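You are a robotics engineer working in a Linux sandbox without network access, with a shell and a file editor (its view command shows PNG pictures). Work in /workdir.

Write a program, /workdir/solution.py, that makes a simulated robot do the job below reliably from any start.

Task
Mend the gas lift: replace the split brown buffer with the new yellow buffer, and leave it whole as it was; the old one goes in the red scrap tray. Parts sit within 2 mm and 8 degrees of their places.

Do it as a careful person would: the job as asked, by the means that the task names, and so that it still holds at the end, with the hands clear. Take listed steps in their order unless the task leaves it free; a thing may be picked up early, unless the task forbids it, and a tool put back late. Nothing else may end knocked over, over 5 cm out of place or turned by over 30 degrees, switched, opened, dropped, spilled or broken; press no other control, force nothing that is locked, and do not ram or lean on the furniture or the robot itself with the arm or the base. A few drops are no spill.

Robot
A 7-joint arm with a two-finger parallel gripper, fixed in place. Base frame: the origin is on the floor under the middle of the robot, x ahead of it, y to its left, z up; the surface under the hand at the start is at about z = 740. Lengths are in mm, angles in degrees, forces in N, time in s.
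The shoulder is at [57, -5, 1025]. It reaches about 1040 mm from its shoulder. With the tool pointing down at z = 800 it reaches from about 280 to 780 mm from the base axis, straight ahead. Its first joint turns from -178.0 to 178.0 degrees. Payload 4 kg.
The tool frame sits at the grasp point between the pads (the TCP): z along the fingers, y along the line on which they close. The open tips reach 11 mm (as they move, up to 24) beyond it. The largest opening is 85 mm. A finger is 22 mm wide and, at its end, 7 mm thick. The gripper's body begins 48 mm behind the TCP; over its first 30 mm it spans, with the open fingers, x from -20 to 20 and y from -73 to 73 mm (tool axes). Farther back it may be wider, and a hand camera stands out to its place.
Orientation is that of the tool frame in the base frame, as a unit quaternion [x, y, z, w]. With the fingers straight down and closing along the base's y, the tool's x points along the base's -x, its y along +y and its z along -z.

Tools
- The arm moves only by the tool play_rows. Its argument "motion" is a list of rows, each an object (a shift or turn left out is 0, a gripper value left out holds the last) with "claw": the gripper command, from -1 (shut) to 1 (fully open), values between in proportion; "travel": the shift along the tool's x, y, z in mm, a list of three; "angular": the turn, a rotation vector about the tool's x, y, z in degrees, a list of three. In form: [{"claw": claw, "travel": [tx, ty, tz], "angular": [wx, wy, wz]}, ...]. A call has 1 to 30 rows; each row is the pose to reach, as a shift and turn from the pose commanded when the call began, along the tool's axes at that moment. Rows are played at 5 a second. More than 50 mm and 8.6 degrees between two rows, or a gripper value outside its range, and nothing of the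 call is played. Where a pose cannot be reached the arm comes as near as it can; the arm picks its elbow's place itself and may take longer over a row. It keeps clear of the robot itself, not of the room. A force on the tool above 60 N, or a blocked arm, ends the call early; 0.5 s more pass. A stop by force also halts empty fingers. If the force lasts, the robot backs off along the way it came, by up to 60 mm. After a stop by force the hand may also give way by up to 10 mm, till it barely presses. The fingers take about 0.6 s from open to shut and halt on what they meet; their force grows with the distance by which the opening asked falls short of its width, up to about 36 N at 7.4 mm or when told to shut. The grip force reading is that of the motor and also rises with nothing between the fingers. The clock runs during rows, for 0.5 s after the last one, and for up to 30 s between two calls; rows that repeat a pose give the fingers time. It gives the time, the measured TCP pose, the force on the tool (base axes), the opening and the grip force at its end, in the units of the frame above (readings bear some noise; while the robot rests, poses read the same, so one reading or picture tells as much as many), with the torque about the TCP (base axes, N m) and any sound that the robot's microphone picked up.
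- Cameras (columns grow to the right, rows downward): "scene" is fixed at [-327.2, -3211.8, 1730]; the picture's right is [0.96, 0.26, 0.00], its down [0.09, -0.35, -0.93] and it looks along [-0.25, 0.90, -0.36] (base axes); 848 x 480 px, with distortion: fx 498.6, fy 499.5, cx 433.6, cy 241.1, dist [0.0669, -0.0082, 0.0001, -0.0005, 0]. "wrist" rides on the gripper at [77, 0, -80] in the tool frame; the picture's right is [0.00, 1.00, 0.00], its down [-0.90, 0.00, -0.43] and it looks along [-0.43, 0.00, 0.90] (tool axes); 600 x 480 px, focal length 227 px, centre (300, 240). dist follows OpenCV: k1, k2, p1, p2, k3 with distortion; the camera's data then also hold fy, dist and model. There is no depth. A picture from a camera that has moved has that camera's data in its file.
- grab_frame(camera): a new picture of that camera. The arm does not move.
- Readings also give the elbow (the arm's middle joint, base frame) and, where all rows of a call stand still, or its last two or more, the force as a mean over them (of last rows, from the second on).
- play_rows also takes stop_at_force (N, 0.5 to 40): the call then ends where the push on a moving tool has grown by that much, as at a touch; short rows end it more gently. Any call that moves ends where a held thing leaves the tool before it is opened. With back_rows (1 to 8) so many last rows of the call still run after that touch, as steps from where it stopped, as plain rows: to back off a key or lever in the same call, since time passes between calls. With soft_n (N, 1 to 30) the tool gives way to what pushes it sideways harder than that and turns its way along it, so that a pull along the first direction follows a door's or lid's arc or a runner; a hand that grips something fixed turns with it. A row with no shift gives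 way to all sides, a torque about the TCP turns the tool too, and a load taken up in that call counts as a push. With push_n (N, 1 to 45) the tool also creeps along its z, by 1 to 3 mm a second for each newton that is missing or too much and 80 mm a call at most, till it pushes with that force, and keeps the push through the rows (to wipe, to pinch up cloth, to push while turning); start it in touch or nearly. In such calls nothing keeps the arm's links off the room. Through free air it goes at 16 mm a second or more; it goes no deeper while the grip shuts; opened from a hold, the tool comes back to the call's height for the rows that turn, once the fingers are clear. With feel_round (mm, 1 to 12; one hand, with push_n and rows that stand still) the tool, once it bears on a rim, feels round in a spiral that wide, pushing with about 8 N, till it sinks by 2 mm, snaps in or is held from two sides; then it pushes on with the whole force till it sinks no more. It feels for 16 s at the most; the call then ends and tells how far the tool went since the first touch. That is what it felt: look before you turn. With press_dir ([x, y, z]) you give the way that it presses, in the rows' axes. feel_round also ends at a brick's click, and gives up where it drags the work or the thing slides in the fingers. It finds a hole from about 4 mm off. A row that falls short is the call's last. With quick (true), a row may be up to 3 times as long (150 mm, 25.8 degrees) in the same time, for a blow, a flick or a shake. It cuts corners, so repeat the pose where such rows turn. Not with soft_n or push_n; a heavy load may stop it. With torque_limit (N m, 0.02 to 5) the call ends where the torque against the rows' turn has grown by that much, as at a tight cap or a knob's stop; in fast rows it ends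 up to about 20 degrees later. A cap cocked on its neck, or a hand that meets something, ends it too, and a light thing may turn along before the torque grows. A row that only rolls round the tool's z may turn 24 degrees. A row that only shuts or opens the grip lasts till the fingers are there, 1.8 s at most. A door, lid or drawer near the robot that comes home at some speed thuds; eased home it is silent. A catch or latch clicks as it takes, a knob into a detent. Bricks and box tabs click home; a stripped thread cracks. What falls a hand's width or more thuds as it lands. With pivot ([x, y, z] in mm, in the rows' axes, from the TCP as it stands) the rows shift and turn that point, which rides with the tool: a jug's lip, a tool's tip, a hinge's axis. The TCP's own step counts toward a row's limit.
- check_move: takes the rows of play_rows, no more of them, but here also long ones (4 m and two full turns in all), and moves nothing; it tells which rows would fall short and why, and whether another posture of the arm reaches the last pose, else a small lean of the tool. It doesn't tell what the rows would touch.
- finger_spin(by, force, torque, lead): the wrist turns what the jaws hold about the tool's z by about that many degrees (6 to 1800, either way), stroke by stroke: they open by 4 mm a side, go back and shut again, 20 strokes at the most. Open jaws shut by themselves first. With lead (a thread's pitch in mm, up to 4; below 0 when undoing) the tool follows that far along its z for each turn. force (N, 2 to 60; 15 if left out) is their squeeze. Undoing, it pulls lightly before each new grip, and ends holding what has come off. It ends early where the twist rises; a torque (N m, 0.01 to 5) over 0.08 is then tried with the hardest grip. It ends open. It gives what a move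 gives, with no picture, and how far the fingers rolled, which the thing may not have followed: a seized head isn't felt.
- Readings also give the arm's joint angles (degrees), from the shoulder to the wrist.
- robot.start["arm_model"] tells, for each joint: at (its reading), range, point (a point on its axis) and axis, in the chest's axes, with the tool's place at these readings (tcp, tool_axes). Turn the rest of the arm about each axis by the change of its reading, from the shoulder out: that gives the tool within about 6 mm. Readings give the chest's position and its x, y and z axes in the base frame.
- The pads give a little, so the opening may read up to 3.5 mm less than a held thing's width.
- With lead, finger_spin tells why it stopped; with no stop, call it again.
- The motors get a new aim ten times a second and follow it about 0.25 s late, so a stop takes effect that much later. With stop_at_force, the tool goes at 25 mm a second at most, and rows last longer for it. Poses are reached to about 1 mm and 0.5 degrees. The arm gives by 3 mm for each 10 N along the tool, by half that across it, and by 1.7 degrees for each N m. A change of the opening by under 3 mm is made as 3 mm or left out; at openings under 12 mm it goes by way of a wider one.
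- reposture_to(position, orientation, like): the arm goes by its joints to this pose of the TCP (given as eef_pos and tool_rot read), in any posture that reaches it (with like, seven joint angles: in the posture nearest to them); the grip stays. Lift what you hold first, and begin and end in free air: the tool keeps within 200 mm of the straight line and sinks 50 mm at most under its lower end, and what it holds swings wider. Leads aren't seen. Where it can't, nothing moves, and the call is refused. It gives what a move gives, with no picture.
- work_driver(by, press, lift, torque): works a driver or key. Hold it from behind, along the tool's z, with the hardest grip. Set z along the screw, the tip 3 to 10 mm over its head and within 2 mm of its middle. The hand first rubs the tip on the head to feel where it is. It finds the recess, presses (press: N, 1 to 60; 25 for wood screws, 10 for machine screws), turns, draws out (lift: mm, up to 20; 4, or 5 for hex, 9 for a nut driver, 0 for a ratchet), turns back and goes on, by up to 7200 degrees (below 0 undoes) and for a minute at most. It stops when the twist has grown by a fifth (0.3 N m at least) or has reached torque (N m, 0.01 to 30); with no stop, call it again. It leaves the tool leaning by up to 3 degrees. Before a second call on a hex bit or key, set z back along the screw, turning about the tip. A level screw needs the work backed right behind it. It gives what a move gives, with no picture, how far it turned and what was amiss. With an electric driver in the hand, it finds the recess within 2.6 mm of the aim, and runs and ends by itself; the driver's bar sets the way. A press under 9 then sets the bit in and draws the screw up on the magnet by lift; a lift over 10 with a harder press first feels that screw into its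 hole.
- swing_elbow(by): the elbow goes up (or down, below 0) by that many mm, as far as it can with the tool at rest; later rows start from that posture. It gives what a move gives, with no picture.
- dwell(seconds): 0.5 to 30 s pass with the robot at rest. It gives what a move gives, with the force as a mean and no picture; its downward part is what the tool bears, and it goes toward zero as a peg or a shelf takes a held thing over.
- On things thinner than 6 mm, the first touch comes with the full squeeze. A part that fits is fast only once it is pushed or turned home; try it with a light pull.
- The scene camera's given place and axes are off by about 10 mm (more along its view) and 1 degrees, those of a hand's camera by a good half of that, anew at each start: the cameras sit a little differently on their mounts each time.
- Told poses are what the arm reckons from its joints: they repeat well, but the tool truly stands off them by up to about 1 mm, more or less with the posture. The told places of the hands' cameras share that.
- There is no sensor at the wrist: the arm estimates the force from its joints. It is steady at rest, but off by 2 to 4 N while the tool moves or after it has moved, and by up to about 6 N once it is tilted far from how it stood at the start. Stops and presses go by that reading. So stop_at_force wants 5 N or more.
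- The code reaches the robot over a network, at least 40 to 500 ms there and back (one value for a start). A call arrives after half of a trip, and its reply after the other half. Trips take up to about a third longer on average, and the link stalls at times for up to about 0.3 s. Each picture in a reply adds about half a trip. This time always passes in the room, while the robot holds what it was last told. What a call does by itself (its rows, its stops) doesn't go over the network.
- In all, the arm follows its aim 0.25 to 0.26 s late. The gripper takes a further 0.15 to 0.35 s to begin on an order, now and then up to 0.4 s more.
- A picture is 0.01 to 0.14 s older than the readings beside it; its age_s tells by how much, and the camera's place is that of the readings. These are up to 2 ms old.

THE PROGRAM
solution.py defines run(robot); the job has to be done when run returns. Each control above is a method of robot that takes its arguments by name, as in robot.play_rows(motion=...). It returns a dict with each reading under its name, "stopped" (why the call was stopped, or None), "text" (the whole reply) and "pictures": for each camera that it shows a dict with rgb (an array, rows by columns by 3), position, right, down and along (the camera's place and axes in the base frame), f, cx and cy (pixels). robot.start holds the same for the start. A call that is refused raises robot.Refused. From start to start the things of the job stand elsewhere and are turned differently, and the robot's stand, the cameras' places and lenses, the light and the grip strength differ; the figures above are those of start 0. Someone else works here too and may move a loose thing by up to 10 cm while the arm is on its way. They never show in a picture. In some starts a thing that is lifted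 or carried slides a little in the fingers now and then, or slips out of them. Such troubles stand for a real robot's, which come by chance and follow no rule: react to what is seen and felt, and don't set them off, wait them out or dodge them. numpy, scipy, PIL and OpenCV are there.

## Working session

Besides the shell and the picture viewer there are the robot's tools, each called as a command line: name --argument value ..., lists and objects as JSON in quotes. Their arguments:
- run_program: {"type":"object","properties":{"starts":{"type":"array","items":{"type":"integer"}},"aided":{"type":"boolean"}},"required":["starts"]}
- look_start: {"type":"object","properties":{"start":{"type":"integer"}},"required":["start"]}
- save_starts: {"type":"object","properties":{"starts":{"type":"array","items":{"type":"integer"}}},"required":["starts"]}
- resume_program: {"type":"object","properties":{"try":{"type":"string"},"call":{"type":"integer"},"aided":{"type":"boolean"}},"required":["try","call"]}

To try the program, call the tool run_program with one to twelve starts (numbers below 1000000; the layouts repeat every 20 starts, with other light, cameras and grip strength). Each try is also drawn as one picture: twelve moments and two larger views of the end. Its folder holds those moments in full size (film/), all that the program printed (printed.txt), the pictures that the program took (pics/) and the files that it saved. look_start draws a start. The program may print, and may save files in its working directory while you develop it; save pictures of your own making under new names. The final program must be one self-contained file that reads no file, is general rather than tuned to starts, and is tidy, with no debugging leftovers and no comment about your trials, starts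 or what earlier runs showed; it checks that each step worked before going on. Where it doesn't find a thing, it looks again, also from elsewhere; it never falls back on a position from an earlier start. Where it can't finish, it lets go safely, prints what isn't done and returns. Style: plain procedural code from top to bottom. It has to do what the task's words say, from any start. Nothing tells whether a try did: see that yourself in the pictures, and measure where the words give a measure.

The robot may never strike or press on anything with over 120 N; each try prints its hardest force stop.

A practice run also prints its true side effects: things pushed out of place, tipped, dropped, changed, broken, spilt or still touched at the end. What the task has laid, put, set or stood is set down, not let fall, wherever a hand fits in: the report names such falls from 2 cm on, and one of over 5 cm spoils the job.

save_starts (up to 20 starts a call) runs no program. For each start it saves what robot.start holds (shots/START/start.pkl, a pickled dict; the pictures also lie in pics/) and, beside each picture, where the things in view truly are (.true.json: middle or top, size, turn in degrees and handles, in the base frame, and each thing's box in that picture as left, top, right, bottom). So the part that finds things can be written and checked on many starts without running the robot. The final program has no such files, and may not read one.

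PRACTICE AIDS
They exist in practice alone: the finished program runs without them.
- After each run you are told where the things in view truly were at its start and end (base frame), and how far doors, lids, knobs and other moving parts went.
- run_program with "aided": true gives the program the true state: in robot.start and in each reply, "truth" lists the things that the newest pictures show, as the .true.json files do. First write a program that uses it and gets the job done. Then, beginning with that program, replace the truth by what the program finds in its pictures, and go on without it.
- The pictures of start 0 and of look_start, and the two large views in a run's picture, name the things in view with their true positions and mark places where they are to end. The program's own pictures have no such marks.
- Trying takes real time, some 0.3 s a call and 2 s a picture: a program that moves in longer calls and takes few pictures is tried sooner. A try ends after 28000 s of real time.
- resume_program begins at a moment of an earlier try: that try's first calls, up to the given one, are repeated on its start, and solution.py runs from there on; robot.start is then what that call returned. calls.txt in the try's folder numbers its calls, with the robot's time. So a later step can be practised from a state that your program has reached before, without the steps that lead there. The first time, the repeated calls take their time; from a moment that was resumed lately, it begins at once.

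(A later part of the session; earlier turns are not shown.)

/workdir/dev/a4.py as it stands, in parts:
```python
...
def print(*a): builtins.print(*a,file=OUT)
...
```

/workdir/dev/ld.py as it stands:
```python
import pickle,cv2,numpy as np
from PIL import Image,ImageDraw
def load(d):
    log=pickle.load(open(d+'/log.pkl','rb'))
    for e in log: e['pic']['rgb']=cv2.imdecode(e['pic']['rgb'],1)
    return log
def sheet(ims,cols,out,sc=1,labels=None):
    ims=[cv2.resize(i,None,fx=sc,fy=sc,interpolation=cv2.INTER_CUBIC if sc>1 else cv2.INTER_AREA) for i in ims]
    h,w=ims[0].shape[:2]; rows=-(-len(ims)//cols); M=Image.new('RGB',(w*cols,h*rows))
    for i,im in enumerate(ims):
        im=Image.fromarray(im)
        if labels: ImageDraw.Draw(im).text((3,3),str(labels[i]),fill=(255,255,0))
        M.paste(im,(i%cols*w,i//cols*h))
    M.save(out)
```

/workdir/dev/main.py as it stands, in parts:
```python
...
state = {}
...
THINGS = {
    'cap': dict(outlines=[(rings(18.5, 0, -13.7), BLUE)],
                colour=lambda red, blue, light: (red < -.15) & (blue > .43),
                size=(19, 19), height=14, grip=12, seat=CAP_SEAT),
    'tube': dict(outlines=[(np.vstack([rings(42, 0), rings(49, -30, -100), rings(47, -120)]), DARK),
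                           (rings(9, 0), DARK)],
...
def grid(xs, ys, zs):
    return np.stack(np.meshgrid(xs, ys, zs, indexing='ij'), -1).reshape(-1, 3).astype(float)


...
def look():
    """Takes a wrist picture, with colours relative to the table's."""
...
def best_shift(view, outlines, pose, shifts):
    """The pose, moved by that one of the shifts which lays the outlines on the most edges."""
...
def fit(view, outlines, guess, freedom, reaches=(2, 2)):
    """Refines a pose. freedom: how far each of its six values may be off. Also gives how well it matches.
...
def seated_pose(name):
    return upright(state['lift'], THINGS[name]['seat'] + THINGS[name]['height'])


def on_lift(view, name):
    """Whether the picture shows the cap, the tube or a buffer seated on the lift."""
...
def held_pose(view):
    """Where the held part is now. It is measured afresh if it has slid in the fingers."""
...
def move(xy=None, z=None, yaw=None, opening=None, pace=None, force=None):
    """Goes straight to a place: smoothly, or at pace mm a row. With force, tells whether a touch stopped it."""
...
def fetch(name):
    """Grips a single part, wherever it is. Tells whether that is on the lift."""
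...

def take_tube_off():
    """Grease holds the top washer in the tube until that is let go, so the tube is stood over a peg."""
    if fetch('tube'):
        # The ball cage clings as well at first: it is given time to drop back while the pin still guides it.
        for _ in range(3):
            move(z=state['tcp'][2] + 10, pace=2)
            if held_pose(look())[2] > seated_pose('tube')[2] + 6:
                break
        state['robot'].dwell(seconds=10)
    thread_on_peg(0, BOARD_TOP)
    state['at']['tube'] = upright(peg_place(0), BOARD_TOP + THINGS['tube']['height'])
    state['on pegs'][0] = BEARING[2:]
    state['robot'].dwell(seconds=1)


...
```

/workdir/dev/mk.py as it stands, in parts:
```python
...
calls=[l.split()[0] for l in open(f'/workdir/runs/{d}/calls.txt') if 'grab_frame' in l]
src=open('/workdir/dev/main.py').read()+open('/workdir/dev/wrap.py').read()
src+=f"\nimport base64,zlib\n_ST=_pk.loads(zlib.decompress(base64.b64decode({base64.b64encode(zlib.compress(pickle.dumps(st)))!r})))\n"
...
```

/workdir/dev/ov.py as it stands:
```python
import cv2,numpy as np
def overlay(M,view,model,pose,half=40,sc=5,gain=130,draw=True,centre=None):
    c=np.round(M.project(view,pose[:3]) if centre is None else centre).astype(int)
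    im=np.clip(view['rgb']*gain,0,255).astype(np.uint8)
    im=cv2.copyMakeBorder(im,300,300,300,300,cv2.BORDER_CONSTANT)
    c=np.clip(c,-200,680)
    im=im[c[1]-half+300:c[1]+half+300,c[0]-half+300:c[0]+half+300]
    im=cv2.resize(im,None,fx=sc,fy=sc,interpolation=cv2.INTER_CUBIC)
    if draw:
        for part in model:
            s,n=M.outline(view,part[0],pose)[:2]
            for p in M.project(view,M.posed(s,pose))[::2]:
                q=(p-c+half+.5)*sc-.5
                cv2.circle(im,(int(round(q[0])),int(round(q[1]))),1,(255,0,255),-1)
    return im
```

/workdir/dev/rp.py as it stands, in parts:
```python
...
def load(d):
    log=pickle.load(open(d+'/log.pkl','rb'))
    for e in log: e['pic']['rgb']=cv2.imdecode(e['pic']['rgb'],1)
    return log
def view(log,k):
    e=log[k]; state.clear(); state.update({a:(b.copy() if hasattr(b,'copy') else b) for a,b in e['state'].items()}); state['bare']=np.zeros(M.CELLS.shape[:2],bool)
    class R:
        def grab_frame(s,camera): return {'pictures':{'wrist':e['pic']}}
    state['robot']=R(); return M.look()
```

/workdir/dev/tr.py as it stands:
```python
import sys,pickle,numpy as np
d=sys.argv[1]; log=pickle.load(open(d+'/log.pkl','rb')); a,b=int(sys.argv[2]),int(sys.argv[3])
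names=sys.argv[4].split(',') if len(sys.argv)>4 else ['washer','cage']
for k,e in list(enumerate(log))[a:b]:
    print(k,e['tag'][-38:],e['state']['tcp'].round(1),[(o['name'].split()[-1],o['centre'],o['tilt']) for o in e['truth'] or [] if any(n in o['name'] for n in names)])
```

View /workdir/runs/028_start109/film.png

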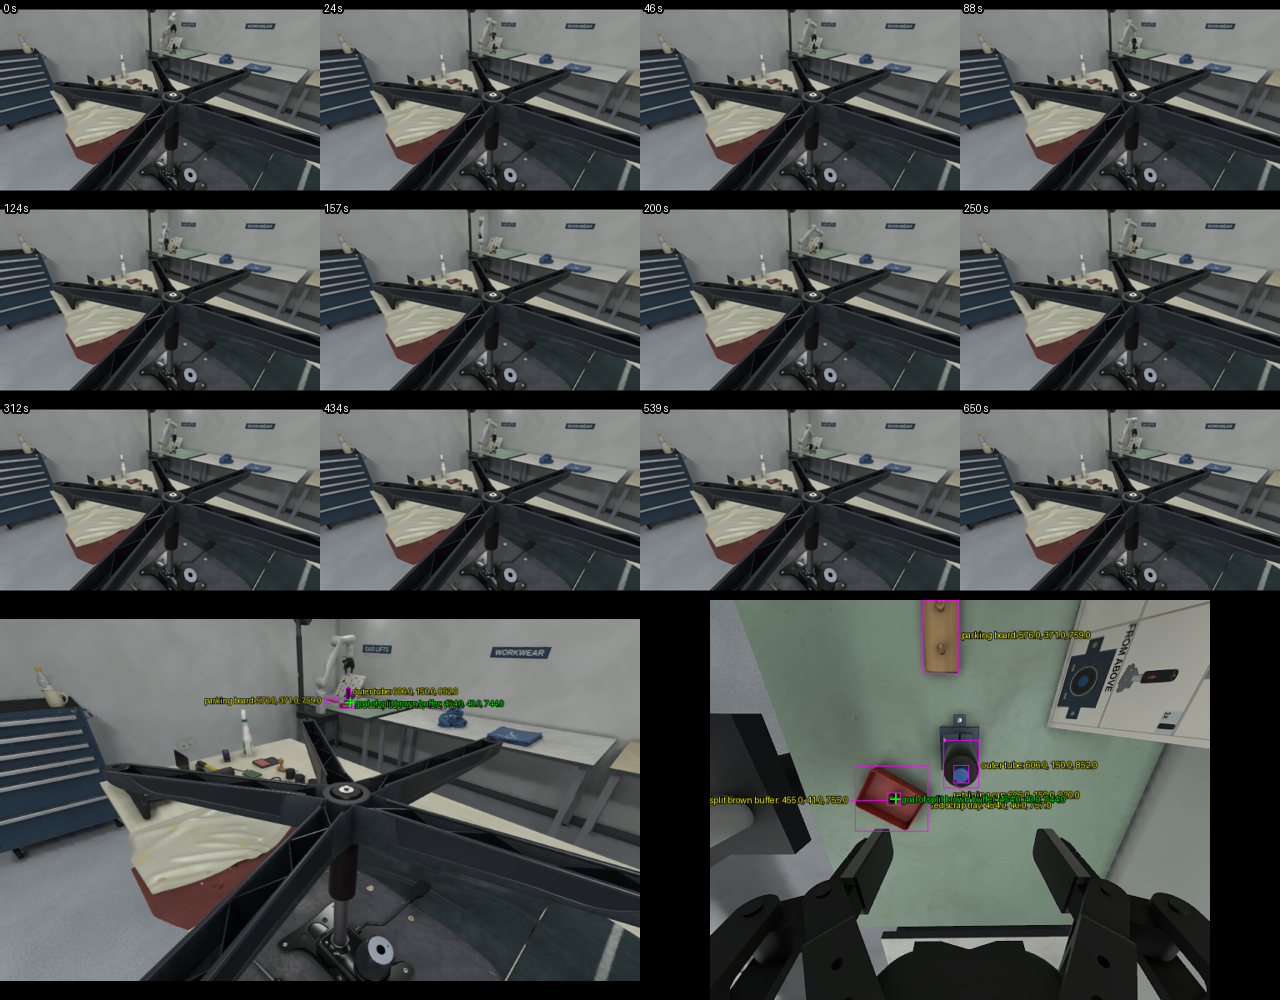

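```bash
cd /workdir/dev; python tr.py ../runs/028_start109 13 27 cage,washer,tube 2>&1 | cut -c1-260; python tr.py ../runs/028_start109 86 140 cage,washer 2>&1 | cut -c1-260; cat rp.py
```

```text
13 _tube_off/fetch/is_seated/look_at_lift [604.9 151.8 960.8] [('tube', [606.0, 150.0, 852.0], 0)]
14 take_tube_off/fetch/take [605.9 149.2 887.4] [('tube', [606.0, 150.0, 852.0], 0)]
15 take_tube_off [605.8 149.  898.3] [('tube', [606.0, 150.0, 852.0], 0)]
16 /thread_on_peg/come_over_peg/come_over [ 574.7  370.7 1074.6] [('washer', [574.0, 372.0, 1084.0], 0), ('tube', [574.0, 372.0, 1028.0], 0)]
17 /thread_on_peg/come_over_peg/come_over [576.1 369.8 890.7] [('washer', [576.0, 371.0, 900.0], 0), ('tube', [576.0, 371.0, 844.0], 0)]
18 take_tube_off/thread_on_peg/thread [575.6 371.1 890.6] [('washer', [576.0, 371.0, 900.0], 0), ('tube', [576.0, 371.0, 844.0], 0)]
19 take_tube_off/thread_on_peg/thread [575.4 370.6 889.6] [('washer', [575.0, 371.0, 899.0], 0), ('tube', [575.0, 371.0, 843.0], 0)]
20 take_tube_off/thread_on_peg/thread [575.6 368.7 889.7] [('washer', [575.0, 370.0, 899.0], 0), ('tube', [575.0, 370.0, 843.0], 0)]
21 park_tube/fetch/come_over [575.4 371.7 975.8] [('washer', [562.0, 251.0, 741.0], 180), ('cage', [549.0, 267.0, 743.0], 173), ('tube', [576.0, 370.0, 814.0], 0)]
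22 park_tube/fetch/come_over [574.9 369.6 919.6] [('washer', [562.0, 251.0, 741.0], 180), ('cage', [549.0, 267.0, 743.0], 173), ('tube', [576.0, 370.0, 814.0], 0)]
23 park_tube/fetch/take [575.4 369.1 849.6] [('tube', [575.0, 370.0, 814.0], 0)]
24 park_tube/park [420.  379.6 913.8] [('cage', [549.0, 267.0, 743.0], 173), ('washer', [576.0, 370.0, 767.0], 0), ('tube', [420.0, 381.0, 800.0], 0)]
25 _bearing_off/pile_on_lift/look_at_lift [605.7 150.7 960.5] [('washer', [562.0, 251.0, 741.0], 180), ('cage', [549.0, 267.0, 743.0], 173), ('tube', [420.0, 381.0, 800.0], 0)]
26 ld_buffer/fetch/is_seated/look_at_lift [605.7 150.4 959.6] [('washer', [562.0, 251.0, 741.0], 180), ('cage', [549.0, 267.0, 743.0], 173), ('tube', [420.0, 381.0, 800.0], 0)]
86 put_bearing_back/thread_on_lift/thread [608.4 153.3 960.1] []
87 put_bearing_back/thread_on_lift/thread [608.2 149.4 954. ] []
88 put_bearing_back/thread_on_lift/thread [607.9 149.3 947.6] []
89 earing_back/thread_on_lift/thread/park [639.8 -20.3 799.3] [('cage', [640.0, -20.0, 742.0], 180)]
90 bearing_back/pile_on_lift/look_at_lift [605.  150.5 960.5] []
91 aring_back/fetch_discs/fetch/come_over [639.2 -19.1 975. ] [('cage', [640.0, -20.0, 742.0], 180)]
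92 aring_back/fetch_discs/fetch/come_over [639.6 -20.3 788.8] [('cage', [640.0, -20.0, 742.0], 180)]
93 ut_bearing_back/fetch_discs/fetch/take [641.2 -19.8 763.8] [('cage', [641.0, -20.0, 742.0], 180)]
94 put_bearing_back/thread_on_lift/thread [605.4 150.9 959.7] []
95 put_bearing_back/thread_on_lift/thread [605.5 149.5 952.7] []
96 bearing_back/pile_on_lift/look_at_lift [605.  150.9 960. ] []
97 fetch_discs/fetch/come_over/search_for [ 560.7  -60.2 1069.9] []
98 fetch_discs/fetch/come_over/search_for [ 559.8   59.3 1069.9] []
99 aring_back/fetch_discs/fetch/come_over [562.  249.9 974.9] []
100 fetch_discs/fetch/come_over/search_for [ 560.5  161.2 1069.8] []
101 aring_back/fetch_discs/fetch/come_over [561.1 249.9 975.1] []
102 fetch_discs/fetch/come_over/search_for [ 560.4  161.5 1070.9] []
103 aring_back/fetch_discs/fetch/come_over [561.3 250.  974.5] []
104 aring_back/fetch_discs/fetch/come_over [560.5 250.1 786.7] []
105 ut_bearing_back/fetch_discs/fetch/take [562.8 251.3 764.2] [('washer', [563.0, 252.0, 741.0], 180)]
106 bearing_back/pile_on_lift/look_at_lift [605.5 151.1 959.8] []
107 aring_back/fetch_discs/fetch/come_over [562.8 251.5 975.4] []
108 aring_back/fetch_discs/fetch/come_over [588.  253.7 974.5] []
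109 aring_back/fetch_discs/fetch/come_over [587.6 254.1 787.5] []
110 ut_bearing_back/fetch_discs/fetch/take [589.1 254.5 764. ] [('washer', [589.0, 255.0, 741.0], 180)]
111 bearing_back/pile_on_lift/look_at_lift [604.9 151.1 959.5] [('washer', [604.0, 257.0, 741.0], 0), ('cage', [606.0, 150.0, 904.0], 180), ('washer', [606.0, 150.0, 901.0], 0)]
112 aring_back/fetch_discs/fetch/come_over [587.5 253.3 975.1] [('washer', [604.0, 257.0, 741.0], 0), ('cage', [606.0, 150.0, 904.0], 180), ('washer', [606.0, 150.0, 901.0], 0)]
113 aring_back/fetch_discs/fetch/come_over [603.4 256.1 974.9] [('washer', [604.0, 257.0, 741.0], 0), ('cage', [606.0, 150.0, 904.0], 180), ('washer', [606.0, 150.0, 901.0], 0)]
114 aring_back/fetch_discs/fetch/come_over [603.2 257.3 786.7] [('washer', [604.0, 257.0, 741.0], 0)]
115 ut_bearing_back/fetch_discs/fetch/take [606.  257.7 764.2] [('washer', [606.0, 258.0, 741.0], 0)]
116 put_bearing_back/thread_on_lift/thread [605.3 150.  958.3] [('washer', [605.0, 151.0, 935.0], 0), ('cage', [606.0, 150.0, 904.0], 180), ('washer', [606.0, 150.0, 901.0], 0)]
117 put_bearing_back/thread_on_lift/thread [606.  149.6 953.4] [('washer', [606.0, 150.0, 931.0], 0), ('cage', [606.0, 150.0, 904.0], 180), ('washer', [606.0, 150.0, 901.0], 0)]
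118 bearing_back/pile_on_lift/look_at_lift [604.6 151.2 959.8] [('washer', [606.0, 150.0, 908.0], 0), ('cage', [606.0, 150.0, 904.0], 180), ('washer', [606.0, 150.0, 901.0], 0)]
119 _tube_back/put_on_lift/fetch/come_over [419.3 381.5 974.6] []
120 _tube_back/put_on_lift/fetch/come_over [420.9 380.7 904.5] []
121 put_tube_back/put_on_lift/fetch/take [420.2 380.  836.3] []
122 back/put_on_lift/thread_on_lift/thread [ 605.5  150.9 1075.6] [('washer', [606.0, 150.0, 908.0], 0)]
123 back/put_on_lift/thread_on_lift/thread [ 606.   150.7 1025.2] []
124 back/put_on_lift/thread_on_lift/thread [ 605.5  149.9 1025.6] []
125 ack/put_on_lift/is_seated/look_at_lift [605.2 150.4 959.8] []
126 t_cap_back/put_on_lift/fetch/come_over [438.7 242.4 974.5] []
127 t_cap_back/put_on_lift/fetch/come_over [440.6 240.  798.7] []
128 put_cap_back/put_on_lift/fetch/take [440.6 240.  765.6] []
129 back/put_on_lift/thread_on_lift/thread [606.2 150.4 970.2] []
130 back/put_on_lift/thread_on_lift/thread [606.4 149.4 955.1] []
131 ack/put_on_lift/is_seated/look_at_lift [605.  150.6 961. ] []
132 press_cap_home [605.2 151.7 974.7] []
133 press_cap_home/is_seated/look_at_lift [605.  151.8 960.3] []
"""replay helper: views from a dev log"""
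import sys,pickle,cv2,numpy as np; sys.path.insert(0,'/workdir/dev')
import main as M
from main import state
from ld import sheet
from ov import overlay
from scipy.spatial.transform import Rotation
np.set_printoptions(precision=2,suppress=True,linewidth=200)
def load(d):
    log=pickle.load(open(d+'/log.pkl','rb'))
    for e in log: e['pic']['rgb']=cv2.imdecode(e['pic']['rgb'],1)
    return log
def view(log,k):
    e=log[k]; state.clear(); state.update({a:(b.copy() if hasattr(b,'copy') else b) for a,b in e['state'].items()}); state['bare']=np.zeros(M.CELLS.shape[:2],bool)
    class R:
        def grab_frame(s,camera): return {'pictures':{'wrist':e['pic']}}
    state['robot']=R(); return M.look()
```

```bash
cd /workdir/dev; cat ov.py ld.py | head -60; cat > y1.py <<'E'
from rp import *
import glob
ims=[]
for d,k in (('028_start109',14),('028_start109',15),('028_start100',15),('028_start106',15),('028_start110',15),('028_start104',15)):
    log=load('../runs/'+d); im=log[k]['pic']['rgb']; ims.append(cv2.resize(im[150:400,180:420],None,fx=2,fy=2,interpolation=cv2.INTER_CUBIC))
cv2.imwrite('/tmp/a.png',np.vstack([np.hstack(ims[:3]),np.hstack(ims[3:])])[...,::-1])
E
python y1.py
```

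```text
import cv2,numpy as np
def overlay(M,view,model,pose,half=40,sc=5,gain=130,draw=True,centre=None):
    c=np.round(M.project(view,pose[:3]) if centre is None else centre).astype(int)
    im=np.clip(view['rgb']*gain,0,255).astype(np.uint8)
    im=cv2.copyMakeBorder(im,300,300,300,300,cv2.BORDER_CONSTANT)
    c=np.clip(c,-200,680)
    im=im[c[1]-half+300:c[1]+half+300,c[0]-half+300:c[0]+half+300]
    im=cv2.resize(im,None,fx=sc,fy=sc,interpolation=cv2.INTER_CUBIC)
    if draw:
        for part in model:
            s,n=M.outline(view,part[0],pose)[:2]
            for p in M.project(view,M.posed(s,pose))[::2]:
                q=(p-c+half+.5)*sc-.5
                cv2.circle(im,(int(round(q[0])),int(round(q[1]))),1,(255,0,255),-1)
    return im
import pickle,cv2,numpy as np
from PIL import Image,ImageDraw
def load(d):
    log=pickle.load(open(d+'/log.pkl','rb'))
    for e in log: e['pic']['rgb']=cv2.imdecode(e['pic']['rgb'],1)
    return log
def sheet(ims,cols,out,sc=1,labels=None):
    ims=[cv2.resize(i,None,fx=sc,fy=sc,interpolation=cv2.INTER_CUBIC if sc>1 else cv2.INTER_AREA) for i in ims]
    h,w=ims[0].shape[:2]; rows=-(-len(ims)//cols); M=Image.new('RGB',(w*cols,h*rows))
    for i,im in enumerate(ims):
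        im=Image.fromarray(im)
        if labels: ImageDraw.Draw(im).text((3,3),str(labels[i]),fill=(255,255,0))
        M.paste(im,(i%cols*w,i//cols*h))
    M.save(out)
```

View /tmp/a.png

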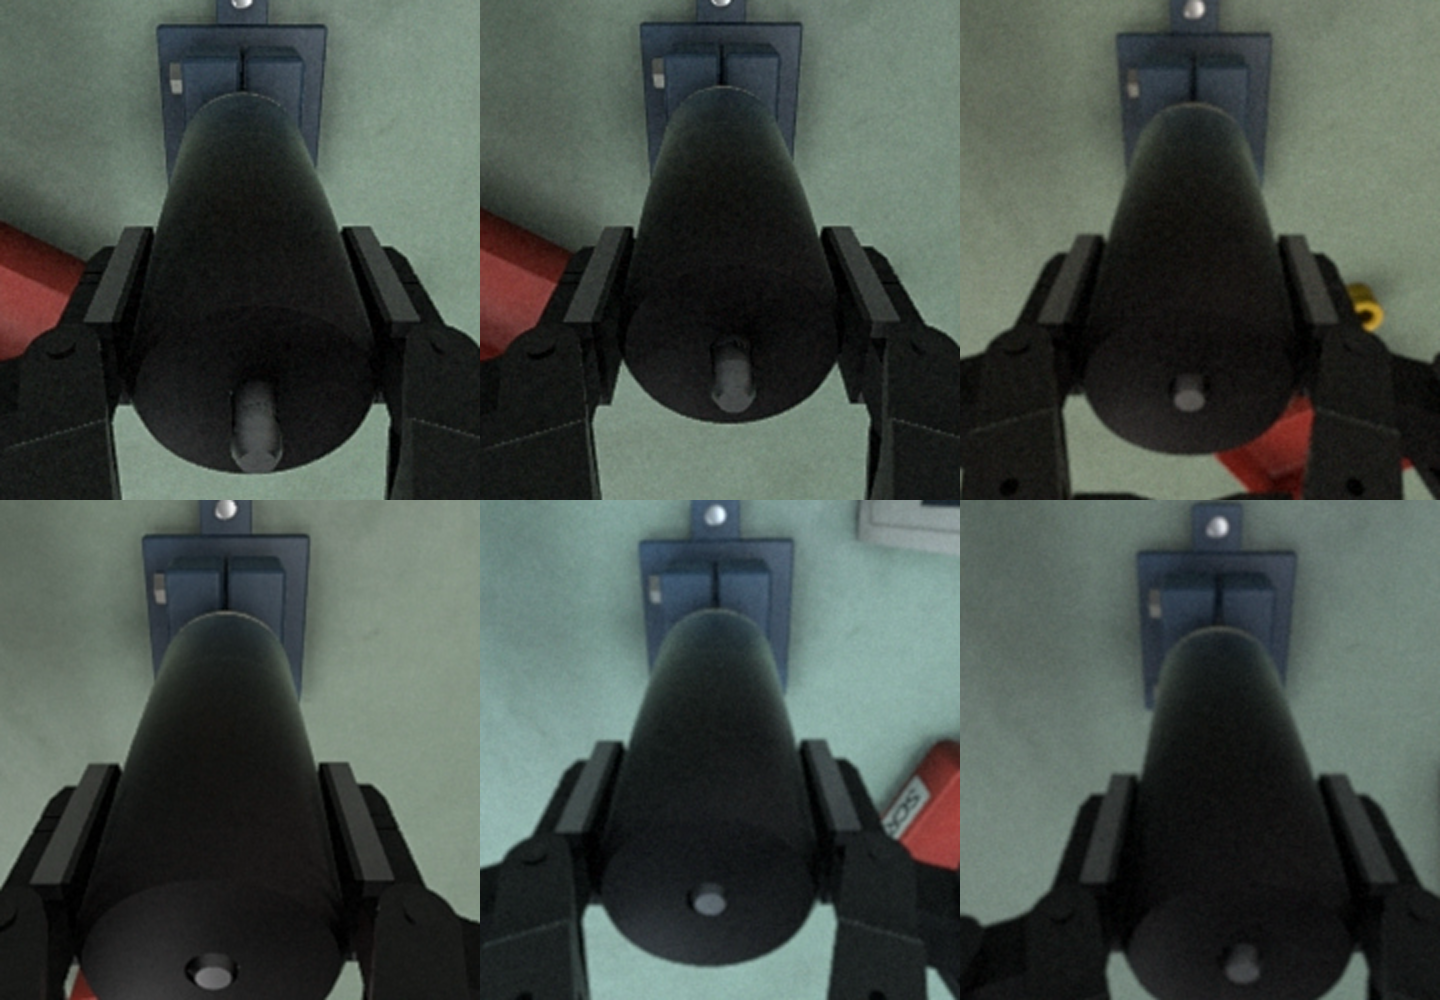

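```bash
cd /workdir/dev; cat > y2.py <<'E'
from rp import *
import glob,os
rows=[]
TN={'tube':'tube','cap':'cap','new buffer':'yellow','old buffer':'brown'}
for d in sorted(glob.glob('../runs/02[2-8]_*')):
    if not os.path.exists(d+'/log.pkl'): continue
    try: log=load(d)
    except Exception: continue
    for k,e in enumerate(log):
        h=e['state'].get('held')
        if h not in TN or not (e['tag'].endswith('thread') or e['tag']=='take_tube_off'): continue
        t=[o for o in e['truth'] or [] if TN[h] in o['name']]
        if not t: continue
        v=view(log,k); th=M.THINGS[h]; ol=th['outlines']; tz=t[0]['centre'][2]+th['height']/2
        ex=np.append(state['tcp']+state['axes']@state['grasp'],[0,0,0])
        pose,m=M.fit(v,ol,ex,[1,1,0,0,0,0],(3,2))
        sl=M.grid([0],np.arange(-3,4),np.arange(state['tcp'][2]-M.TIPS-ex[2],30,.5))
        g=M.best_shift(v,ol,ex,sl); s,sm=M.fit(v,ol,g,[1,2,8,0,0,0],(3,2,2))
        rows.append((d[8:],k,e['tag'][-14:],h,round(m,2),round(sm,2),round(ex[2]-tz,1),round(s[2]-tz,1),t[0]['tilt']))
import pickle; pickle.dump(rows,open('/tmp/rows.pkl','wb'))
for r in rows:
    if r[2]=='take_tube_off' or r[4]<.4 or abs(r[6])>2: print(*r)
E
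time python y2.py
```

```text
022_start16 15 take_tube_off tube 0.66 0.71 -0.2 0.1 0
022_start17 15 take_tube_off tube 0.71 0.72 0.7 0.8 0
022_start18 15 take_tube_off tube 0.75 0.73 0.1 0.3 0
022_start18 63 on_lift/thread tube 0.19 0.8 5.1 0.4 0
022_start19 15 take_tube_off tube 0.72 0.73 0.8 0.9 0
022_start40 15 take_tube_off tube 0.73 0.71 0.1 -0.6 0
022_start46 15 take_tube_off tube 0.8 0.8 0.4 0.7 0
022_start47 15 take_tube_off tube 0.7 0.69 0.4 0.1 0
022_start49 15 take_tube_off tube 0.78 0.79 -0.3 -0.1 0
023_start13 15 take_tube_off tube 0.42 0.23 0.4 8.0 0
023_start2 15 take_tube_off tube 0.42 0.29 0.4 -10.8 0
023_start47 15 take_tube_off tube 0.38 0.25 0.7 6.2 0
023_start47 18 _on_peg/thread tube 0.21 0.71 39.5 -0.2 0
023_start5 15 take_tube_off tube 0.66 0.65 0.5 0.3 0
024_start11 15 take_tube_off tube 0.45 0.23 -0.0 7.8 0
024_start13 15 take_tube_off tube 0.43 0.24 0.0 7.4 0
024_start13 35 _on_peg/thread tube 0.36 0.58 -1.7 2.0 3
024_start13 36 _on_peg/thread tube 0.58 0.56 2.3 3.0 3
024_start13 38 _on_peg/thread tube 0.58 0.57 2.1 2.1 3
024_start13 39 _on_peg/thread tube 0.59 0.55 2.4 3.7 3
024_start13 40 _on_peg/thread tube 0.58 0.55 2.7 3.6 3
024_start13 46 _on_peg/thread tube 0.59 0.57 2.1 2.5 3
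024_start13 47 _on_peg/thread tube 0.59 0.59 2.6 3.1 3
024_start13 49 _on_peg/thread tube 0.58 0.58 2.2 2.1 3
024_start13 50 _on_peg/thread tube 0.59 0.6 2.5 2.7 3
024_start13 51 _on_peg/thread tube 0.58 0.56 2.3 3.4 3
024_start13 52 _on_peg/thread tube 0.6 0.58 2.6 2.5 3
024_start13 53 _on_peg/thread tube 0.59 0.57 2.2 2.9 3
024_start13 55 _on_peg/thread tube 0.56 0.57 2.6 2.6 3
024_start13 56 _on_peg/thread tube 0.57 0.57 2.6 2.4 3
024_start13 57 _on_peg/thread tube 0.59 0.58 2.2 2.7 3
024_start13 58 _on_peg/thread tube 0.56 0.56 2.2 2.0 3
024_start13 59 _on_peg/thread tube 0.58 0.58 2.4 2.3 3
024_start13 60 _on_peg/thread tube 0.57 0.58 2.6 2.4 3
024_start13 61 _on_peg/thread tube 0.57 0.57 2.2 2.1 3
024_start2 15 take_tube_off tube 0.46 0.25 0.5 -10.1 0
024_start5 15 take_tube_off tube 0.58 0.58 0.8 0.8 0
024_start9 15 take_tube_off tube 0.45 0.44 0.5 0.4 0
025_start11 15 take_tube_off tube 0.5 0.49 0.5 0.5 0
025_start13 15 take_tube_off tube 0.37 0.24 0.6 7.8 0
025_start13 34 _on_peg/thread tube 0.18 0.57 -0.7 2.7 4
025_start13 35 _on_peg/thread tube 0.58 0.57 2.5 3.4 4
025_start13 36 _on_peg/thread tube 0.56 0.57 2.7 3.6 4
025_start13 38 _on_peg/thread tube 0.57 0.57 2.3 3.5 4
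025_start13 39 _on_peg/thread tube 0.57 0.54 2.4 3.3 4
025_start13 40 _on_peg/thread tube 0.58 0.58 2.1 2.9 4
025_start13 41 _on_peg/thread tube 0.57 0.55 2.5 3.7 4
025_start13 42 _on_peg/thread tube 0.56 0.55 2.5 3.5 4
025_start13 43 _on_peg/thread tube 0.57 0.58 2.1 3.1 4
025_start13 44 _on_peg/thread tube 0.56 0.56 2.5 3.4 4
025_start13 45 _on_peg/thread tube 0.56 0.54 2.3 3.7 4
025_start13 47 _on_peg/thread tube 0.57 0.55 2.6 4.0 4
025_start13 48 _on_peg/thread tube 0.57 0.58 2.7 3.4 3
025_start13 50 _on_peg/thread tube 0.58 0.62 2.5 2.8 3
025_start13 51 _on_peg/thread tube 0.55 0.56 2.4 3.5 3
025_start13 52 _on_peg/thread tube 0.57 0.57 2.1 2.8 3
025_start13 53 _on_peg/thread tube 0.57 0.56 2.1 2.7 3
025_start13 54 _on_peg/thread tube 0.56 0.53 2.3 3.7 3
025_start13 55 _on_peg/thread tube 0.56 0.53 2.2 3.5 3
025_start13 57 _on_peg/thread tube 0.56 0.55 2.2 3.1 3
025_start13 58 _on_peg/thread tube 0.56 0.56 2.1 3.2 3
025_start13 59 _on_peg/thread tube 0.58 0.55 2.5 3.5 3
025_start13 65 _on_peg/thread tube 0.56 0.53 2.3 3.8 3
025_start13 66 _on_peg/thread tube 0.57 0.57 2.4 3.2 3
025_start13 67 _on_peg/thread tube 0.55 0.54 2.2 2.8 3
025_start13 68 _on_peg/thread tube 0.56 0.57 2.5 3.4 3
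025_start2 15 take_tube_off tube 0.44 0.26 0.4 9.0 0
025_start2 18 take_tube_off tube 0.39 0.27 0.0 9.6 0
025_start5 15 take_tube_off tube 0.5 0.5 0.0 -0.1 0
025_start7 15 take_tube_off tube 0.52 0.52 0.6 0.8 0
025_start9 15 take_tube_off tube 0.51 0.54 0.3 0.5 0
028_start100 15 take_tube_off tube 0.34 0.33 0.0 -10.9 0
028_start101 15 take_tube_off tube 0.47 0.34 0.6 -6.6 0
028_start102 15 take_tube_off tube 0.45 0.45 0.4 0.3 0
028_start103 15 take_tube_off tube 0.47 0.27 0.4 9.5 0
028_start103 18 _on_peg/thread tube 0.25 0.8 4.3 -0.3 0
028_start104 15 take_tube_off tube 0.39 0.24 -0.4 7.4 0
028_start104 18 _on_peg/thread tube 0.23 0.76 3.3 0.4 0
028_start104 65 on_lift/thread tube 0.09 0.2 37.7 44.0 4
028_start104 66 on_lift/thread tube 0.17 0.81 38.5 -0.5 0
028_start105 15 take_tube_off tube 0.49 0.49 0.5 0.6 0
028_start106 15 take_tube_off tube 0.39 0.22 0.2 10.3 0
028_start106 18 _on_peg/thread tube 0.18 0.77 3.0 0.7 0
028_start106 69 on_lift/thread cap 0.18 0.85 5.2 -0.1 0
028_start107 15 take_tube_off tube 0.39 0.21 0.8 10.5 0
028_start108 15 take_tube_off tube 0.45 0.45 -0.0 0.2 0
028_start109 15 take_tube_off tube 0.15 0.32 10.8 -11.8 0
028_start109 18 _on_peg/thread tube 0.23 0.79 10.8 -0.1 0
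028_start110 15 take_tube_off tube 0.37 0.22 0.4 -10.7 0
028_start111 15 take_tube_off tube 0.44 0.25 0.1 9.3 0
real	0m26.998s
user	0m26.828s
sys	0m0.300s
```

```bash
cd /workdir/dev; cat > y3.py <<'E'
from rp import *
import glob,os
rows=[]
for d in sorted(glob.glob('../runs/02[2-8]_*')):
    if not os.path.exists(d+'/log.pkl'): continue
    try: log=load(d)
    except Exception: continue
    for k,e in enumerate(log):
        h=e['state'].get('held')
        if h!='tube' or not (e['tag'].endswith('thread') or e['tag']=='take_tube_off'): continue
        t=[o for o in e['truth'] or [] if 'tube' in o['name']]
        if not t: continue
        v=view(log,k); th=M.THINGS[h]; ol=th['outlines']; tz=t[0]['centre'][2]+th['height']/2
        ex=np.append(state['tcp']+state['axes']@state['grasp'],[0,0,0])
        pose,m=M.fit(v,ol[:1],ex,[1,1,0,0,0,0],(3,2))
        sl=M.grid([0],np.arange(-3,4),np.arange(state['tcp'][2]-M.TIPS-ex[2],30,.5))
        g=M.best_shift(v,ol[:1],ex,sl); s,sm=M.fit(v,ol[:1],g,[1,2,8,0,0,0],(3,2,2))
        r=(d[8:],k,e['tag'][-14:],round(m,2),round(sm,2),round(ex[2]-tz,1),round(s[2]-tz,1),t[0]['tilt'], M.on_lift(v,'tube') if e['tag']=='take_tube_off' else '')
        if (r[2]=='take_tube_off' or abs(r[5])>2.8 or abs(r[6])>2) and not ('start13' in d and k>34): print(*r)
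E
time python y3.py
```

```text
022_start16 15 take_tube_off 0.38 0.33 -0.2 -34.5 0 False
022_start16 67 on_lift/thread 0.3 0.32 0.4 -27.2 0 
022_start16 68 on_lift/thread 0.29 0.42 0.5 -21.1 0 
022_start17 15 take_tube_off 0.44 0.26 0.7 -42.4 0 False
022_start17 72 on_lift/thread 0.43 0.29 -0.5 -33.4 0 
022_start18 15 take_tube_off 0.55 0.59 0.1 0.4 0 False
022_start18 63 on_lift/thread 0.29 0.63 5.1 0.6 0 
022_start19 15 take_tube_off 0.47 0.34 0.8 -23.4 0 False
022_start19 65 on_lift/thread 0.34 0.4 -0.2 -20.9 0 
022_start40 15 take_tube_off 0.57 0.58 0.1 -0.1 0 False
022_start46 15 take_tube_off 0.64 0.64 0.4 1.0 0 False
022_start47 15 take_tube_off 0.54 0.61 0.4 0.9 0 False
022_start49 15 take_tube_off 0.58 0.63 -0.3 -0.1 0 False
023_start13 15 take_tube_off 0.54 0.53 0.4 0.2 0 False
023_start2 15 take_tube_off 0.43 0.51 0.4 -0.4 0 False
023_start47 15 take_tube_off 0.47 0.43 0.7 0.4 0 False
023_start47 18 _on_peg/thread 0.3 0.55 39.5 0.1 0 
023_start5 15 take_tube_off 0.57 0.59 0.5 0.4 0 False
024_start11 15 take_tube_off 0.51 0.52 -0.0 0.0 0 False
024_start13 15 take_tube_off 0.53 0.54 0.0 -0.1 0 False
024_start2 15 take_tube_off 0.51 0.52 0.5 0.3 0 False
024_start5 15 take_tube_off 0.55 0.55 0.8 0.8 0 False
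024_start9 15 take_tube_off 0.54 0.49 0.5 0.4 0 False
025_start11 15 take_tube_off 0.52 0.51 0.5 0.5 0 False
025_start13 15 take_tube_off 0.49 0.52 0.6 0.3 0 False
025_start2 15 take_tube_off 0.51 0.47 0.4 -0.1 0 False
025_start2 18 take_tube_off 0.51 0.49 0.0 -0.3 0 False
025_start5 15 take_tube_off 0.55 0.54 0.0 -0.1 0 False
025_start7 15 take_tube_off 0.49 0.51 0.6 0.8 0 False
025_start9 15 take_tube_off 0.53 0.58 0.3 0.5 0 False
025_start9 18 _on_peg/thread 0.49 0.4 -0.3 -18.8 0 
028_start100 15 take_tube_off 0.47 0.51 0.0 -0.8 0 False
028_start101 15 take_tube_off 0.46 0.5 0.6 1.0 0 False
028_start101 66 on_lift/thread 0.31 0.47 -0.2 -17.0 0 
028_start102 15 take_tube_off 0.53 0.52 0.4 0.3 0 False
028_start103 15 take_tube_off 0.46 0.52 0.4 -0.1 0 True
028_start103 18 _on_peg/thread 0.37 0.64 4.3 -0.2 0 
028_start104 15 take_tube_off 0.53 0.55 -0.4 -0.6 0 False
028_start104 18 _on_peg/thread 0.35 0.55 3.3 0.6 0 
028_start104 65 on_lift/thread 0.13 0.23 37.7 -6.3 4 
028_start104 66 on_lift/thread 0.27 0.69 38.5 0.1 0 
028_start105 15 take_tube_off 0.52 0.51 0.5 0.6 0 False
028_start106 15 take_tube_off 0.28 0.32 0.2 3.0 0 False
028_start106 18 _on_peg/thread 0.34 0.6 3.0 0.9 0 
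028_start106 63 on_lift/thread 0.31 0.3 -0.4 -39.4 0 
028_start106 64 on_lift/thread 0.3 0.3 -0.6 -45.1 0 
028_start107 15 take_tube_off 0.48 0.48 0.8 0.8 0 False
028_start108 15 take_tube_off 0.48 0.48 -0.0 0.3 0 False
028_start109 15 take_tube_off 0.19 0.57 10.8 -0.3 0 True
028_start109 18 _on_peg/thread 0.32 0.62 10.8 0.0 0 
028_start110 15 take_tube_off 0.46 0.52 0.4 -0.2 0 False
028_start111 15 take_tube_off 0.52 0.49 0.1 0.0 0 False
028_start111 65 on_lift/thread 0.43 0.36 -0.3 -13.9 0 
real	0m19.296s
user	0m18.940s
sys	0m0.218s
```

```bash
cd /workdir; python - <<'E'
p='dev/main.py'; s=open(p).read()
s=s.replace('''def take_tube_off():
    """Grease holds the top washer in the tube until that is let go, so the tube is stood over a peg."""
    if fetch('tube'):
        # The ball cage clings as well at first: it is given time to drop back while the pin still guides it.
        for _ in range(3):
            move(z=state['tcp'][2] + 10, pace=2)
            if held_pose(look())[2] > seated_pose('tube')[2] + 6:
                break
        state['robot'].dwell(seconds=10)
''','''def ease_tube_up():
    """Raises the gripped tube by about 10 mm, also if it slides in the fingers."""
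    seated, rise = seated_pose('tube'), 0
    for _ in range(3):
        move(z=state['tcp'][2] + 10 - rise, pace=2)
        rises = grid([0], np.arange(-1, 1.1, .5), np.arange(0, 14, .5))
        pose = best_shift(look(), THINGS['tube']['outlines'][:1], seated, rises)
        state['grasp'], rise = state['axes'].T @ (pose[:3] - state['tcp']), pose[2] - seated[2]
        if rise > 6:
            return


def take_tube_off():
    """Grease holds the top washer in the tube until that is let go, so the tube is stood over a peg."""
    if fetch('tube'):
        # The other discs cling as well at first: they are given time to drop back while the pin still guides them.
        ease_tube_up()
        state['robot'].dwell(seconds=10)
''')
open(p,'w').write(s)
E
cd dev; cat > y4.py <<'E'
from rp import *
import glob,os
for d in sorted(glob.glob('../runs/02[2-8]_*')):
    if not os.path.exists(d+'/log.pkl'): continue
    try: log=load(d)
    except Exception: continue
    for k,e in enumerate(log):
        if e['tag']!='take_tube_off': continue
        t=[o for o in e['truth'] or [] if 'tube' in o['name']]
        v=view(log,k); s=M.seated_pose('tube')
        p=M.best_shift(v,M.THINGS['tube']['outlines'][:1],s,M.grid([0],np.arange(-1,1.1,.5),np.arange(0,14,.5)))
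        print(d[8:],(p-s)[1:3],t[0]['centre'][2]-852,end=' | ')
E
python y4.py
```

```text
022_start16 [ 1. 12.] 149.0 | 022_start17 [ 0.5 13.5] 148.0 | 022_start18 [1. 7.] 148.0 | 022_start19 [0. 8.] 148.0 | 022_start40 [1. 5.] 149.0 | 022_start46 [-1.   3.5] 147.0 | 022_start47 [1. 0.] 149.0 | 022_start49 [1. 0.] 148.0 | 023_start13 [-1.  9.] 9.0 | 023_start2 [-1.   8.5] 9.0 | 023_start47 [-1.   9.5] 9.0 | 023_start5 [-1. 10.] 10.0 | 024_start11 [-1. 10.] 10.0 | 024_start13 [-1.   9.5] 10.0 | 024_start2 [-1.  9.] 9.0 | 024_start5 [-1.  9.] 9.0 | 024_start9 [-0.5  9.5] 9.0 | 025_start11 [-1.  9.] 9.0 | 025_start13 [-1. 10.] 10.0 | 025_start2 [-1.   8.5] 9.0 | 025_start2 [-1.  8.] 9.0 | 025_start5 [-1.  9.] 10.0 | 025_start7 [-1.   9.5] 9.0 | 025_start9 [-1. 10.] 10.0 | 028_start100 [-1.   8.5] 9.0 | 028_start101 [-1.   9.5] 9.0 | 028_start102 [-1.  8.] 8.0 | 028_start103 [-1.  9.] 9.0 | 028_start104 [-1.   8.5] 9.0 | 028_start105 [-1.  10.5] 10.0 | 028_start106 [-1. 10.] 10.0 | 028_start107 [-1.   9.5] 9.0 | 028_start108 [-0.5 10. ] 10.0 | 028_start109 [0. 0.] 0.0 | 028_start110 [-1.   9.5] 10.0 | 028_start111 [-1.  9.] 9.0 | 
```

```bash
cd /workdir; cat dev/main.py dev/wrap.py > solution.py; python -c "import solution"
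```

```text
(no output)
```

run_program --starts '[112,113,114,115,116,117,118,119,120,121,122,123]' --aided true

```text
start 112: the program ran to its end; ended at 464 s after 246 calls; force stops 0; side effects: none; picture: runs/029_start112/film.png
truly, at the start (base frame, mm): yellow buffer middle [436.0, -110.0, 751.0], turned -142.0 degrees; outer tube middle [556.0, 0.0, 852.0], turned -90.0 degrees; retaining cap middle [556.0, 0.0, 920.0], turned -90.0 degrees; scrap top [605.0, -158.0, 744.0], turned 106.0 degrees
truly, at the end (base frame, mm): outer tube middle [556.0, 1.0, 852.0], turned -90.0 degrees; retaining cap middle [556.0, 0.0, 920.0], turned -90.0 degrees; split brown buffer middle [605.0, -158.0, 755.0], turned -90.0 degrees; scrap top [605.0, -158.0, 744.0], turned 106.0 degrees; red scrap tray middle [605.0, -158.0, 757.0], turned 106.0 degrees; leaflet middle [795.0, 172.0, 873.0], turned -91.0 degrees; parking board middle [526.0, 220.0, 759.0], turned -90.0 degrees
The gas lift has its new buffer and is whole again; the old buffer is in the scrap tray.

start 113: the program ran to its end; ended at 357 s after 262 calls; force stops 0; side effects: none; picture: runs/029_start113/film.png
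truly, at the start (base frame, mm): yellow buffer middle [434.0, -72.0, 751.0], turned 158.0 degrees; outer tube middle [556.0, 0.0, 852.0], turned -90.0 degrees; retaining cap middle [556.0, 0.0, 920.0], turned -90.0 degrees; scrap top [655.0, -147.0, 744.0], turned -101.0 degrees
truly, at the end (base frame, mm): outer tube middle [556.0, 1.0, 852.0], turned -90.0 degrees; retaining cap middle [556.0, 0.0, 920.0], turned -103.0 degrees; split brown buffer middle [656.0, -147.0, 755.0], turned -90.0 degrees; scrap top [655.0, -147.0, 744.0], turned -101.0 degrees; red scrap tray middle [655.0, -147.0, 757.0], turned -101.0 degrees; parking board middle [526.0, 220.0, 759.0], turned -90.0 degrees; leaflet middle [839.0, 243.0, 873.0], turned -102.0 degrees
The gas lift has its new buffer and is whole again; the old buffer is in the scrap tray.

start 114: the program ran to its end; ended at 382 s after 245 calls; force stops 0; side effects: none; picture: runs/029_start114/film.png
truly, at the start (base frame, mm): yellow buffer middle [505.0, -30.0, 751.0], turned 83.0 degrees; outer tube middle [606.0, 150.0, 852.0], turned -90.0 degrees; retaining cap middle [606.0, 150.0, 920.0], turned -90.0 degrees
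truly, at the end (base frame, mm): outer tube middle [606.0, 150.0, 852.0], turned -91.0 degrees; retaining cap middle [606.0, 150.0, 920.0], turned -90.0 degrees; split brown buffer middle [733.0, -73.0, 755.0], turned 165.0 degrees; scrap top [732.0, -73.0, 744.0], turned -120.0 degrees; parking board middle [576.0, 370.0, 759.0], turned -90.0 degrees; red scrap tray middle [732.0, -73.0, 757.0], turned -120.0 degrees; leaflet middle [845.0, 414.0, 873.0], turned -110.0 degrees
The gas lift has its new buffer and is whole again; the old buffer is in the scrap tray.

start 115: the program ran to its end; ended at 369 s after 248 calls; force stops 0; side effects: none; picture: runs/029_start115/film.png
truly, at the start (base frame, mm): yellow buffer middle [738.0, 163.0, 751.0], turned 34.0 degrees; outer tube middle [656.0, 100.0, 852.0], turned -90.0 degrees; retaining cap middle [656.0, 100.0, 920.0], turned -90.0 degrees; scrap top [789.0, -37.0, 744.0], turned 141.0 degrees
truly, at the end (base frame, mm): outer tube middle [656.0, 100.0, 852.0], turned -90.0 degrees; retaining cap middle [656.0, 100.0, 920.0], turned -90.0 degrees; split brown buffer middle [788.0, -37.0, 755.0], turned -135.0 degrees; scrap top [789.0, -37.0, 744.0], turned 141.0 degrees; red scrap tray middle [789.0, -37.0, 757.0], turned 141.0 degrees; parking board middle [626.0, 320.0, 759.0], turned -90.0 degrees
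The gas lift has its new buffer and is whole again; the old buffer is in the scrap tray.

start 116: the program ran to its end; ended at 386 s after 256 calls; force stops 0; side effects: none; picture: runs/029_start116/film.png
truly, at the start (base frame, mm): yellow buffer middle [682.0, 17.0, 751.0], turned 65.0 degrees; outer tube middle [556.0, 150.0, 852.0], turned -90.0 degrees; retaining cap middle [556.0, 150.0, 920.0], turned -90.0 degrees; scrap top [539.0, -132.0, 744.0], turned -62.0 degrees
truly, at the end (base frame, mm): outer tube middle [556.0, 151.0, 852.0], turned -90.0 degrees; retaining cap middle [556.0, 150.0, 920.0], turned -90.0 degrees; split brown buffer middle [540.0, -133.0, 755.0], turned -75.0 degrees; scrap top [539.0, -132.0, 744.0], turned -62.0 degrees; parking board middle [526.0, 370.0, 759.0], turned -90.0 degrees; leaflet middle [773.0, 399.0, 873.0], turned -83.0 degrees; red scrap tray middle [539.0, -132.0, 757.0], turned -62.0 degrees
The gas lift has its new buffer and is whole again; the old buffer is in the scrap tray.

start 117: the program ran to its end; ended at 358 s after 255 calls; force stops 0; side effects: none; picture: runs/029_start117/film.png
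truly, at the start (base frame, mm): outer tube middle [606.0, 100.0, 852.0], turned -90.0 degrees; retaining cap middle [606.0, 100.0, 920.0], turned -90.0 degrees
truly, at the end (base frame, mm): outer tube middle [606.0, 100.0, 852.0], turned -90.0 degrees; retaining cap middle [606.0, 100.0, 920.0], turned -90.0 degrees; split brown buffer middle [571.0, -84.0, 755.0], turned -165.0 degrees; scrap top [571.0, -84.0, 744.0], turned 66.0 degrees; red scrap tray middle [571.0, -84.0, 757.0], turned 66.0 degrees; parking board middle [576.0, 320.0, 759.0], turned -90.0 degrees
The gas lift has its new buffer and is whole again; the old buffer is in the scrap tray.

start 118: the program ran to its end; ended at 369 s after 264 calls; force stops 0; side effects: none; picture: runs/029_start118/film.png
truly, at the start (base frame, mm): yellow buffer middle [560.0, -109.0, 751.0], turned 54.0 degrees; outer tube middle [656.0, 100.0, 852.0], turned -90.0 degrees; scrap top [701.0, -93.0, 744.0], turned 59.0 degrees
truly, at the end (base frame, mm): outer tube middle [657.0, 100.0, 852.0], turned -90.0 degrees; retaining cap middle [656.0, 100.0, 920.0], turned -90.0 degrees; split brown buffer middle [700.0, -93.0, 755.0], turned 180.0 degrees; scrap top [701.0, -93.0, 744.0], turned 59.0 degrees; red scrap tray middle [701.0, -93.0, 757.0], turned 59.0 degrees; parking board middle [626.0, 320.0, 759.0], turned -90.0 degrees; leaflet middle [873.0, 380.0, 873.0], turned -70.0 degrees
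The gas lift has its new buffer and is whole again; the old buffer is in the scrap tray.

start 119: the program ran to its end; ended at 403 s after 252 calls; force stops 0; side effects: none; picture: runs/029_start119/film.png
truly, at the start (base frame, mm): yellow buffer middle [571.0, -123.0, 751.0], turned 177.0 degrees; outer tube middle [556.0, 150.0, 852.0], turned -90.0 degrees; retaining cap middle [556.0, 150.0, 920.0], turned -90.0 degrees; scrap top [726.0, 1.0, 744.0], turned -130.0 degrees
truly, at the end (base frame, mm): outer tube middle [556.0, 150.0, 852.0], turned -90.0 degrees; retaining cap middle [556.0, 150.0, 920.0], turned -90.0 degrees; split brown buffer middle [726.0, 1.0, 755.0], turned -90.0 degrees; scrap top [726.0, 1.0, 744.0], turned -130.0 degrees; parking board middle [526.0, 370.0, 759.0], turned -90.0 degrees; red scrap tray middle [726.0, 1.0, 757.0], turned -130.0 degrees; leaflet middle [733.0, 436.0, 873.0], turned -93.0 degrees
The gas lift has its new buffer and is whole again; the old buffer is in the scrap tray.

start 120: the program ran to its end; ended at 397 s after 268 calls; force stops 0; side effects: none; picture: runs/029_start120/film.png
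truly, at the start (base frame, mm): outer tube middle [556.0, 50.0, 852.0], turned -90.0 degrees; retaining cap middle [556.0, 50.0, 920.0], turned -90.0 degrees; scrap top [647.0, -199.0, 744.0], turned 33.0 degrees; parking board middle [526.0, 270.0, 759.0], turned -90.0 degrees
truly, at the end (base frame, mm): outer tube middle [556.0, 50.0, 852.0], turned -87.0 degrees; retaining cap middle [556.0, 50.0, 920.0], turned -90.0 degrees; split brown buffer middle [647.0, -199.0, 755.0], turned -75.0 degrees; scrap top [647.0, -199.0, 744.0], turned 33.0 degrees; parking board middle [526.0, 270.0, 759.0], turned -90.0 degrees; red scrap tray middle [647.0, -199.0, 757.0], turned 33.0 degrees
The gas lift has its new buffer and is whole again; the old buffer is in the scrap tray.

start 121: the program ran to its end; ended at 364 s after 264 calls; force stops 0; side effects: none; picture: runs/029_start121/film.png
truly, at the start (base frame, mm): yellow buffer middle [604.0, 15.0, 751.0], turned 170.0 degrees; outer tube middle [556.0, 150.0, 852.0], turned -90.0 degrees; retaining cap middle [556.0, 150.0, 920.0], turned -90.0 degrees; scrap top [595.0, -125.0, 744.0], turned -60.0 degrees
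truly, at the end (base frame, mm): outer tube middle [556.0, 150.0, 852.0], turned -92.0 degrees; retaining cap middle [556.0, 150.0, 920.0], turned -90.0 degrees; split brown buffer middle [595.0, -125.0, 755.0], turned -90.0 degrees; scrap top [595.0, -125.0, 744.0], turned -60.0 degrees; leaflet middle [782.0, 301.0, 873.0], turned -94.0 degrees; parking board middle [526.0, 370.0, 759.0], turned -90.0 degrees; red scrap tray middle [595.0, -125.0, 757.0], turned -60.0 degrees
The gas lift has its new buffer and is whole again; the old buffer is in the scrap tray.

start 122: the program ran to its end; ended at 373 s after 261 calls; force stops 0; side effects: none; picture: runs/029_start122/film.png
truly, at the start (base frame, mm): yellow buffer middle [546.0, -99.0, 751.0], turned 130.0 degrees; outer tube middle [606.0, 50.0, 852.0], turned -90.0 degrees; scrap top [697.0, -83.0, 744.0], turned -78.0 degrees
truly, at the end (base frame, mm): outer tube middle [606.0, 50.0, 852.0], turned -90.0 degrees; retaining cap middle [606.0, 50.0, 920.0], turned -90.0 degrees; split brown buffer middle [697.0, -82.0, 755.0], turned -90.0 degrees; scrap top [697.0, -83.0, 744.0], turned -78.0 degrees; red scrap tray middle [697.0, -83.0, 757.0], turned -78.0 degrees; parking board middle [576.0, 270.0, 759.0], turned -90.0 degrees; leaflet middle [857.0, 235.0, 873.0], turned -106.0 degrees
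The gas lift has its new buffer and is whole again; the old buffer is in the scrap tray.

start 123: the program ran to its end; ended at 413 s after 244 calls; force stops 0; side effects: none; picture: runs/029_start123/film.png
truly, at the start (base frame, mm): yellow buffer middle [688.0, 191.0, 751.0], turned 122.0 degrees; outer tube middle [606.0, 150.0, 852.0], turned -90.0 degrees; retaining cap middle [606.0, 150.0, 920.0], turned -90.0 degrees; scrap top [726.0, 6.0, 744.0], turned -80.0 degrees
truly, at the end (base frame, mm): outer tube middle [606.0, 150.0, 852.0], turned -95.0 degrees; retaining cap middle [606.0, 150.0, 920.0], turned -90.0 degrees; split brown buffer middle [727.0, 5.0, 755.0], turned -90.0 degrees; scrap top [726.0, 6.0, 744.0], turned -80.0 degrees; red scrap tray middle [726.0, 6.0, 757.0], turned -80.0 degrees; parking board middle [576.0, 370.0, 759.0], turned -90.0 degrees
The gas lift has its new buffer and is whole again; the old buffer is in the scrap tray.
```

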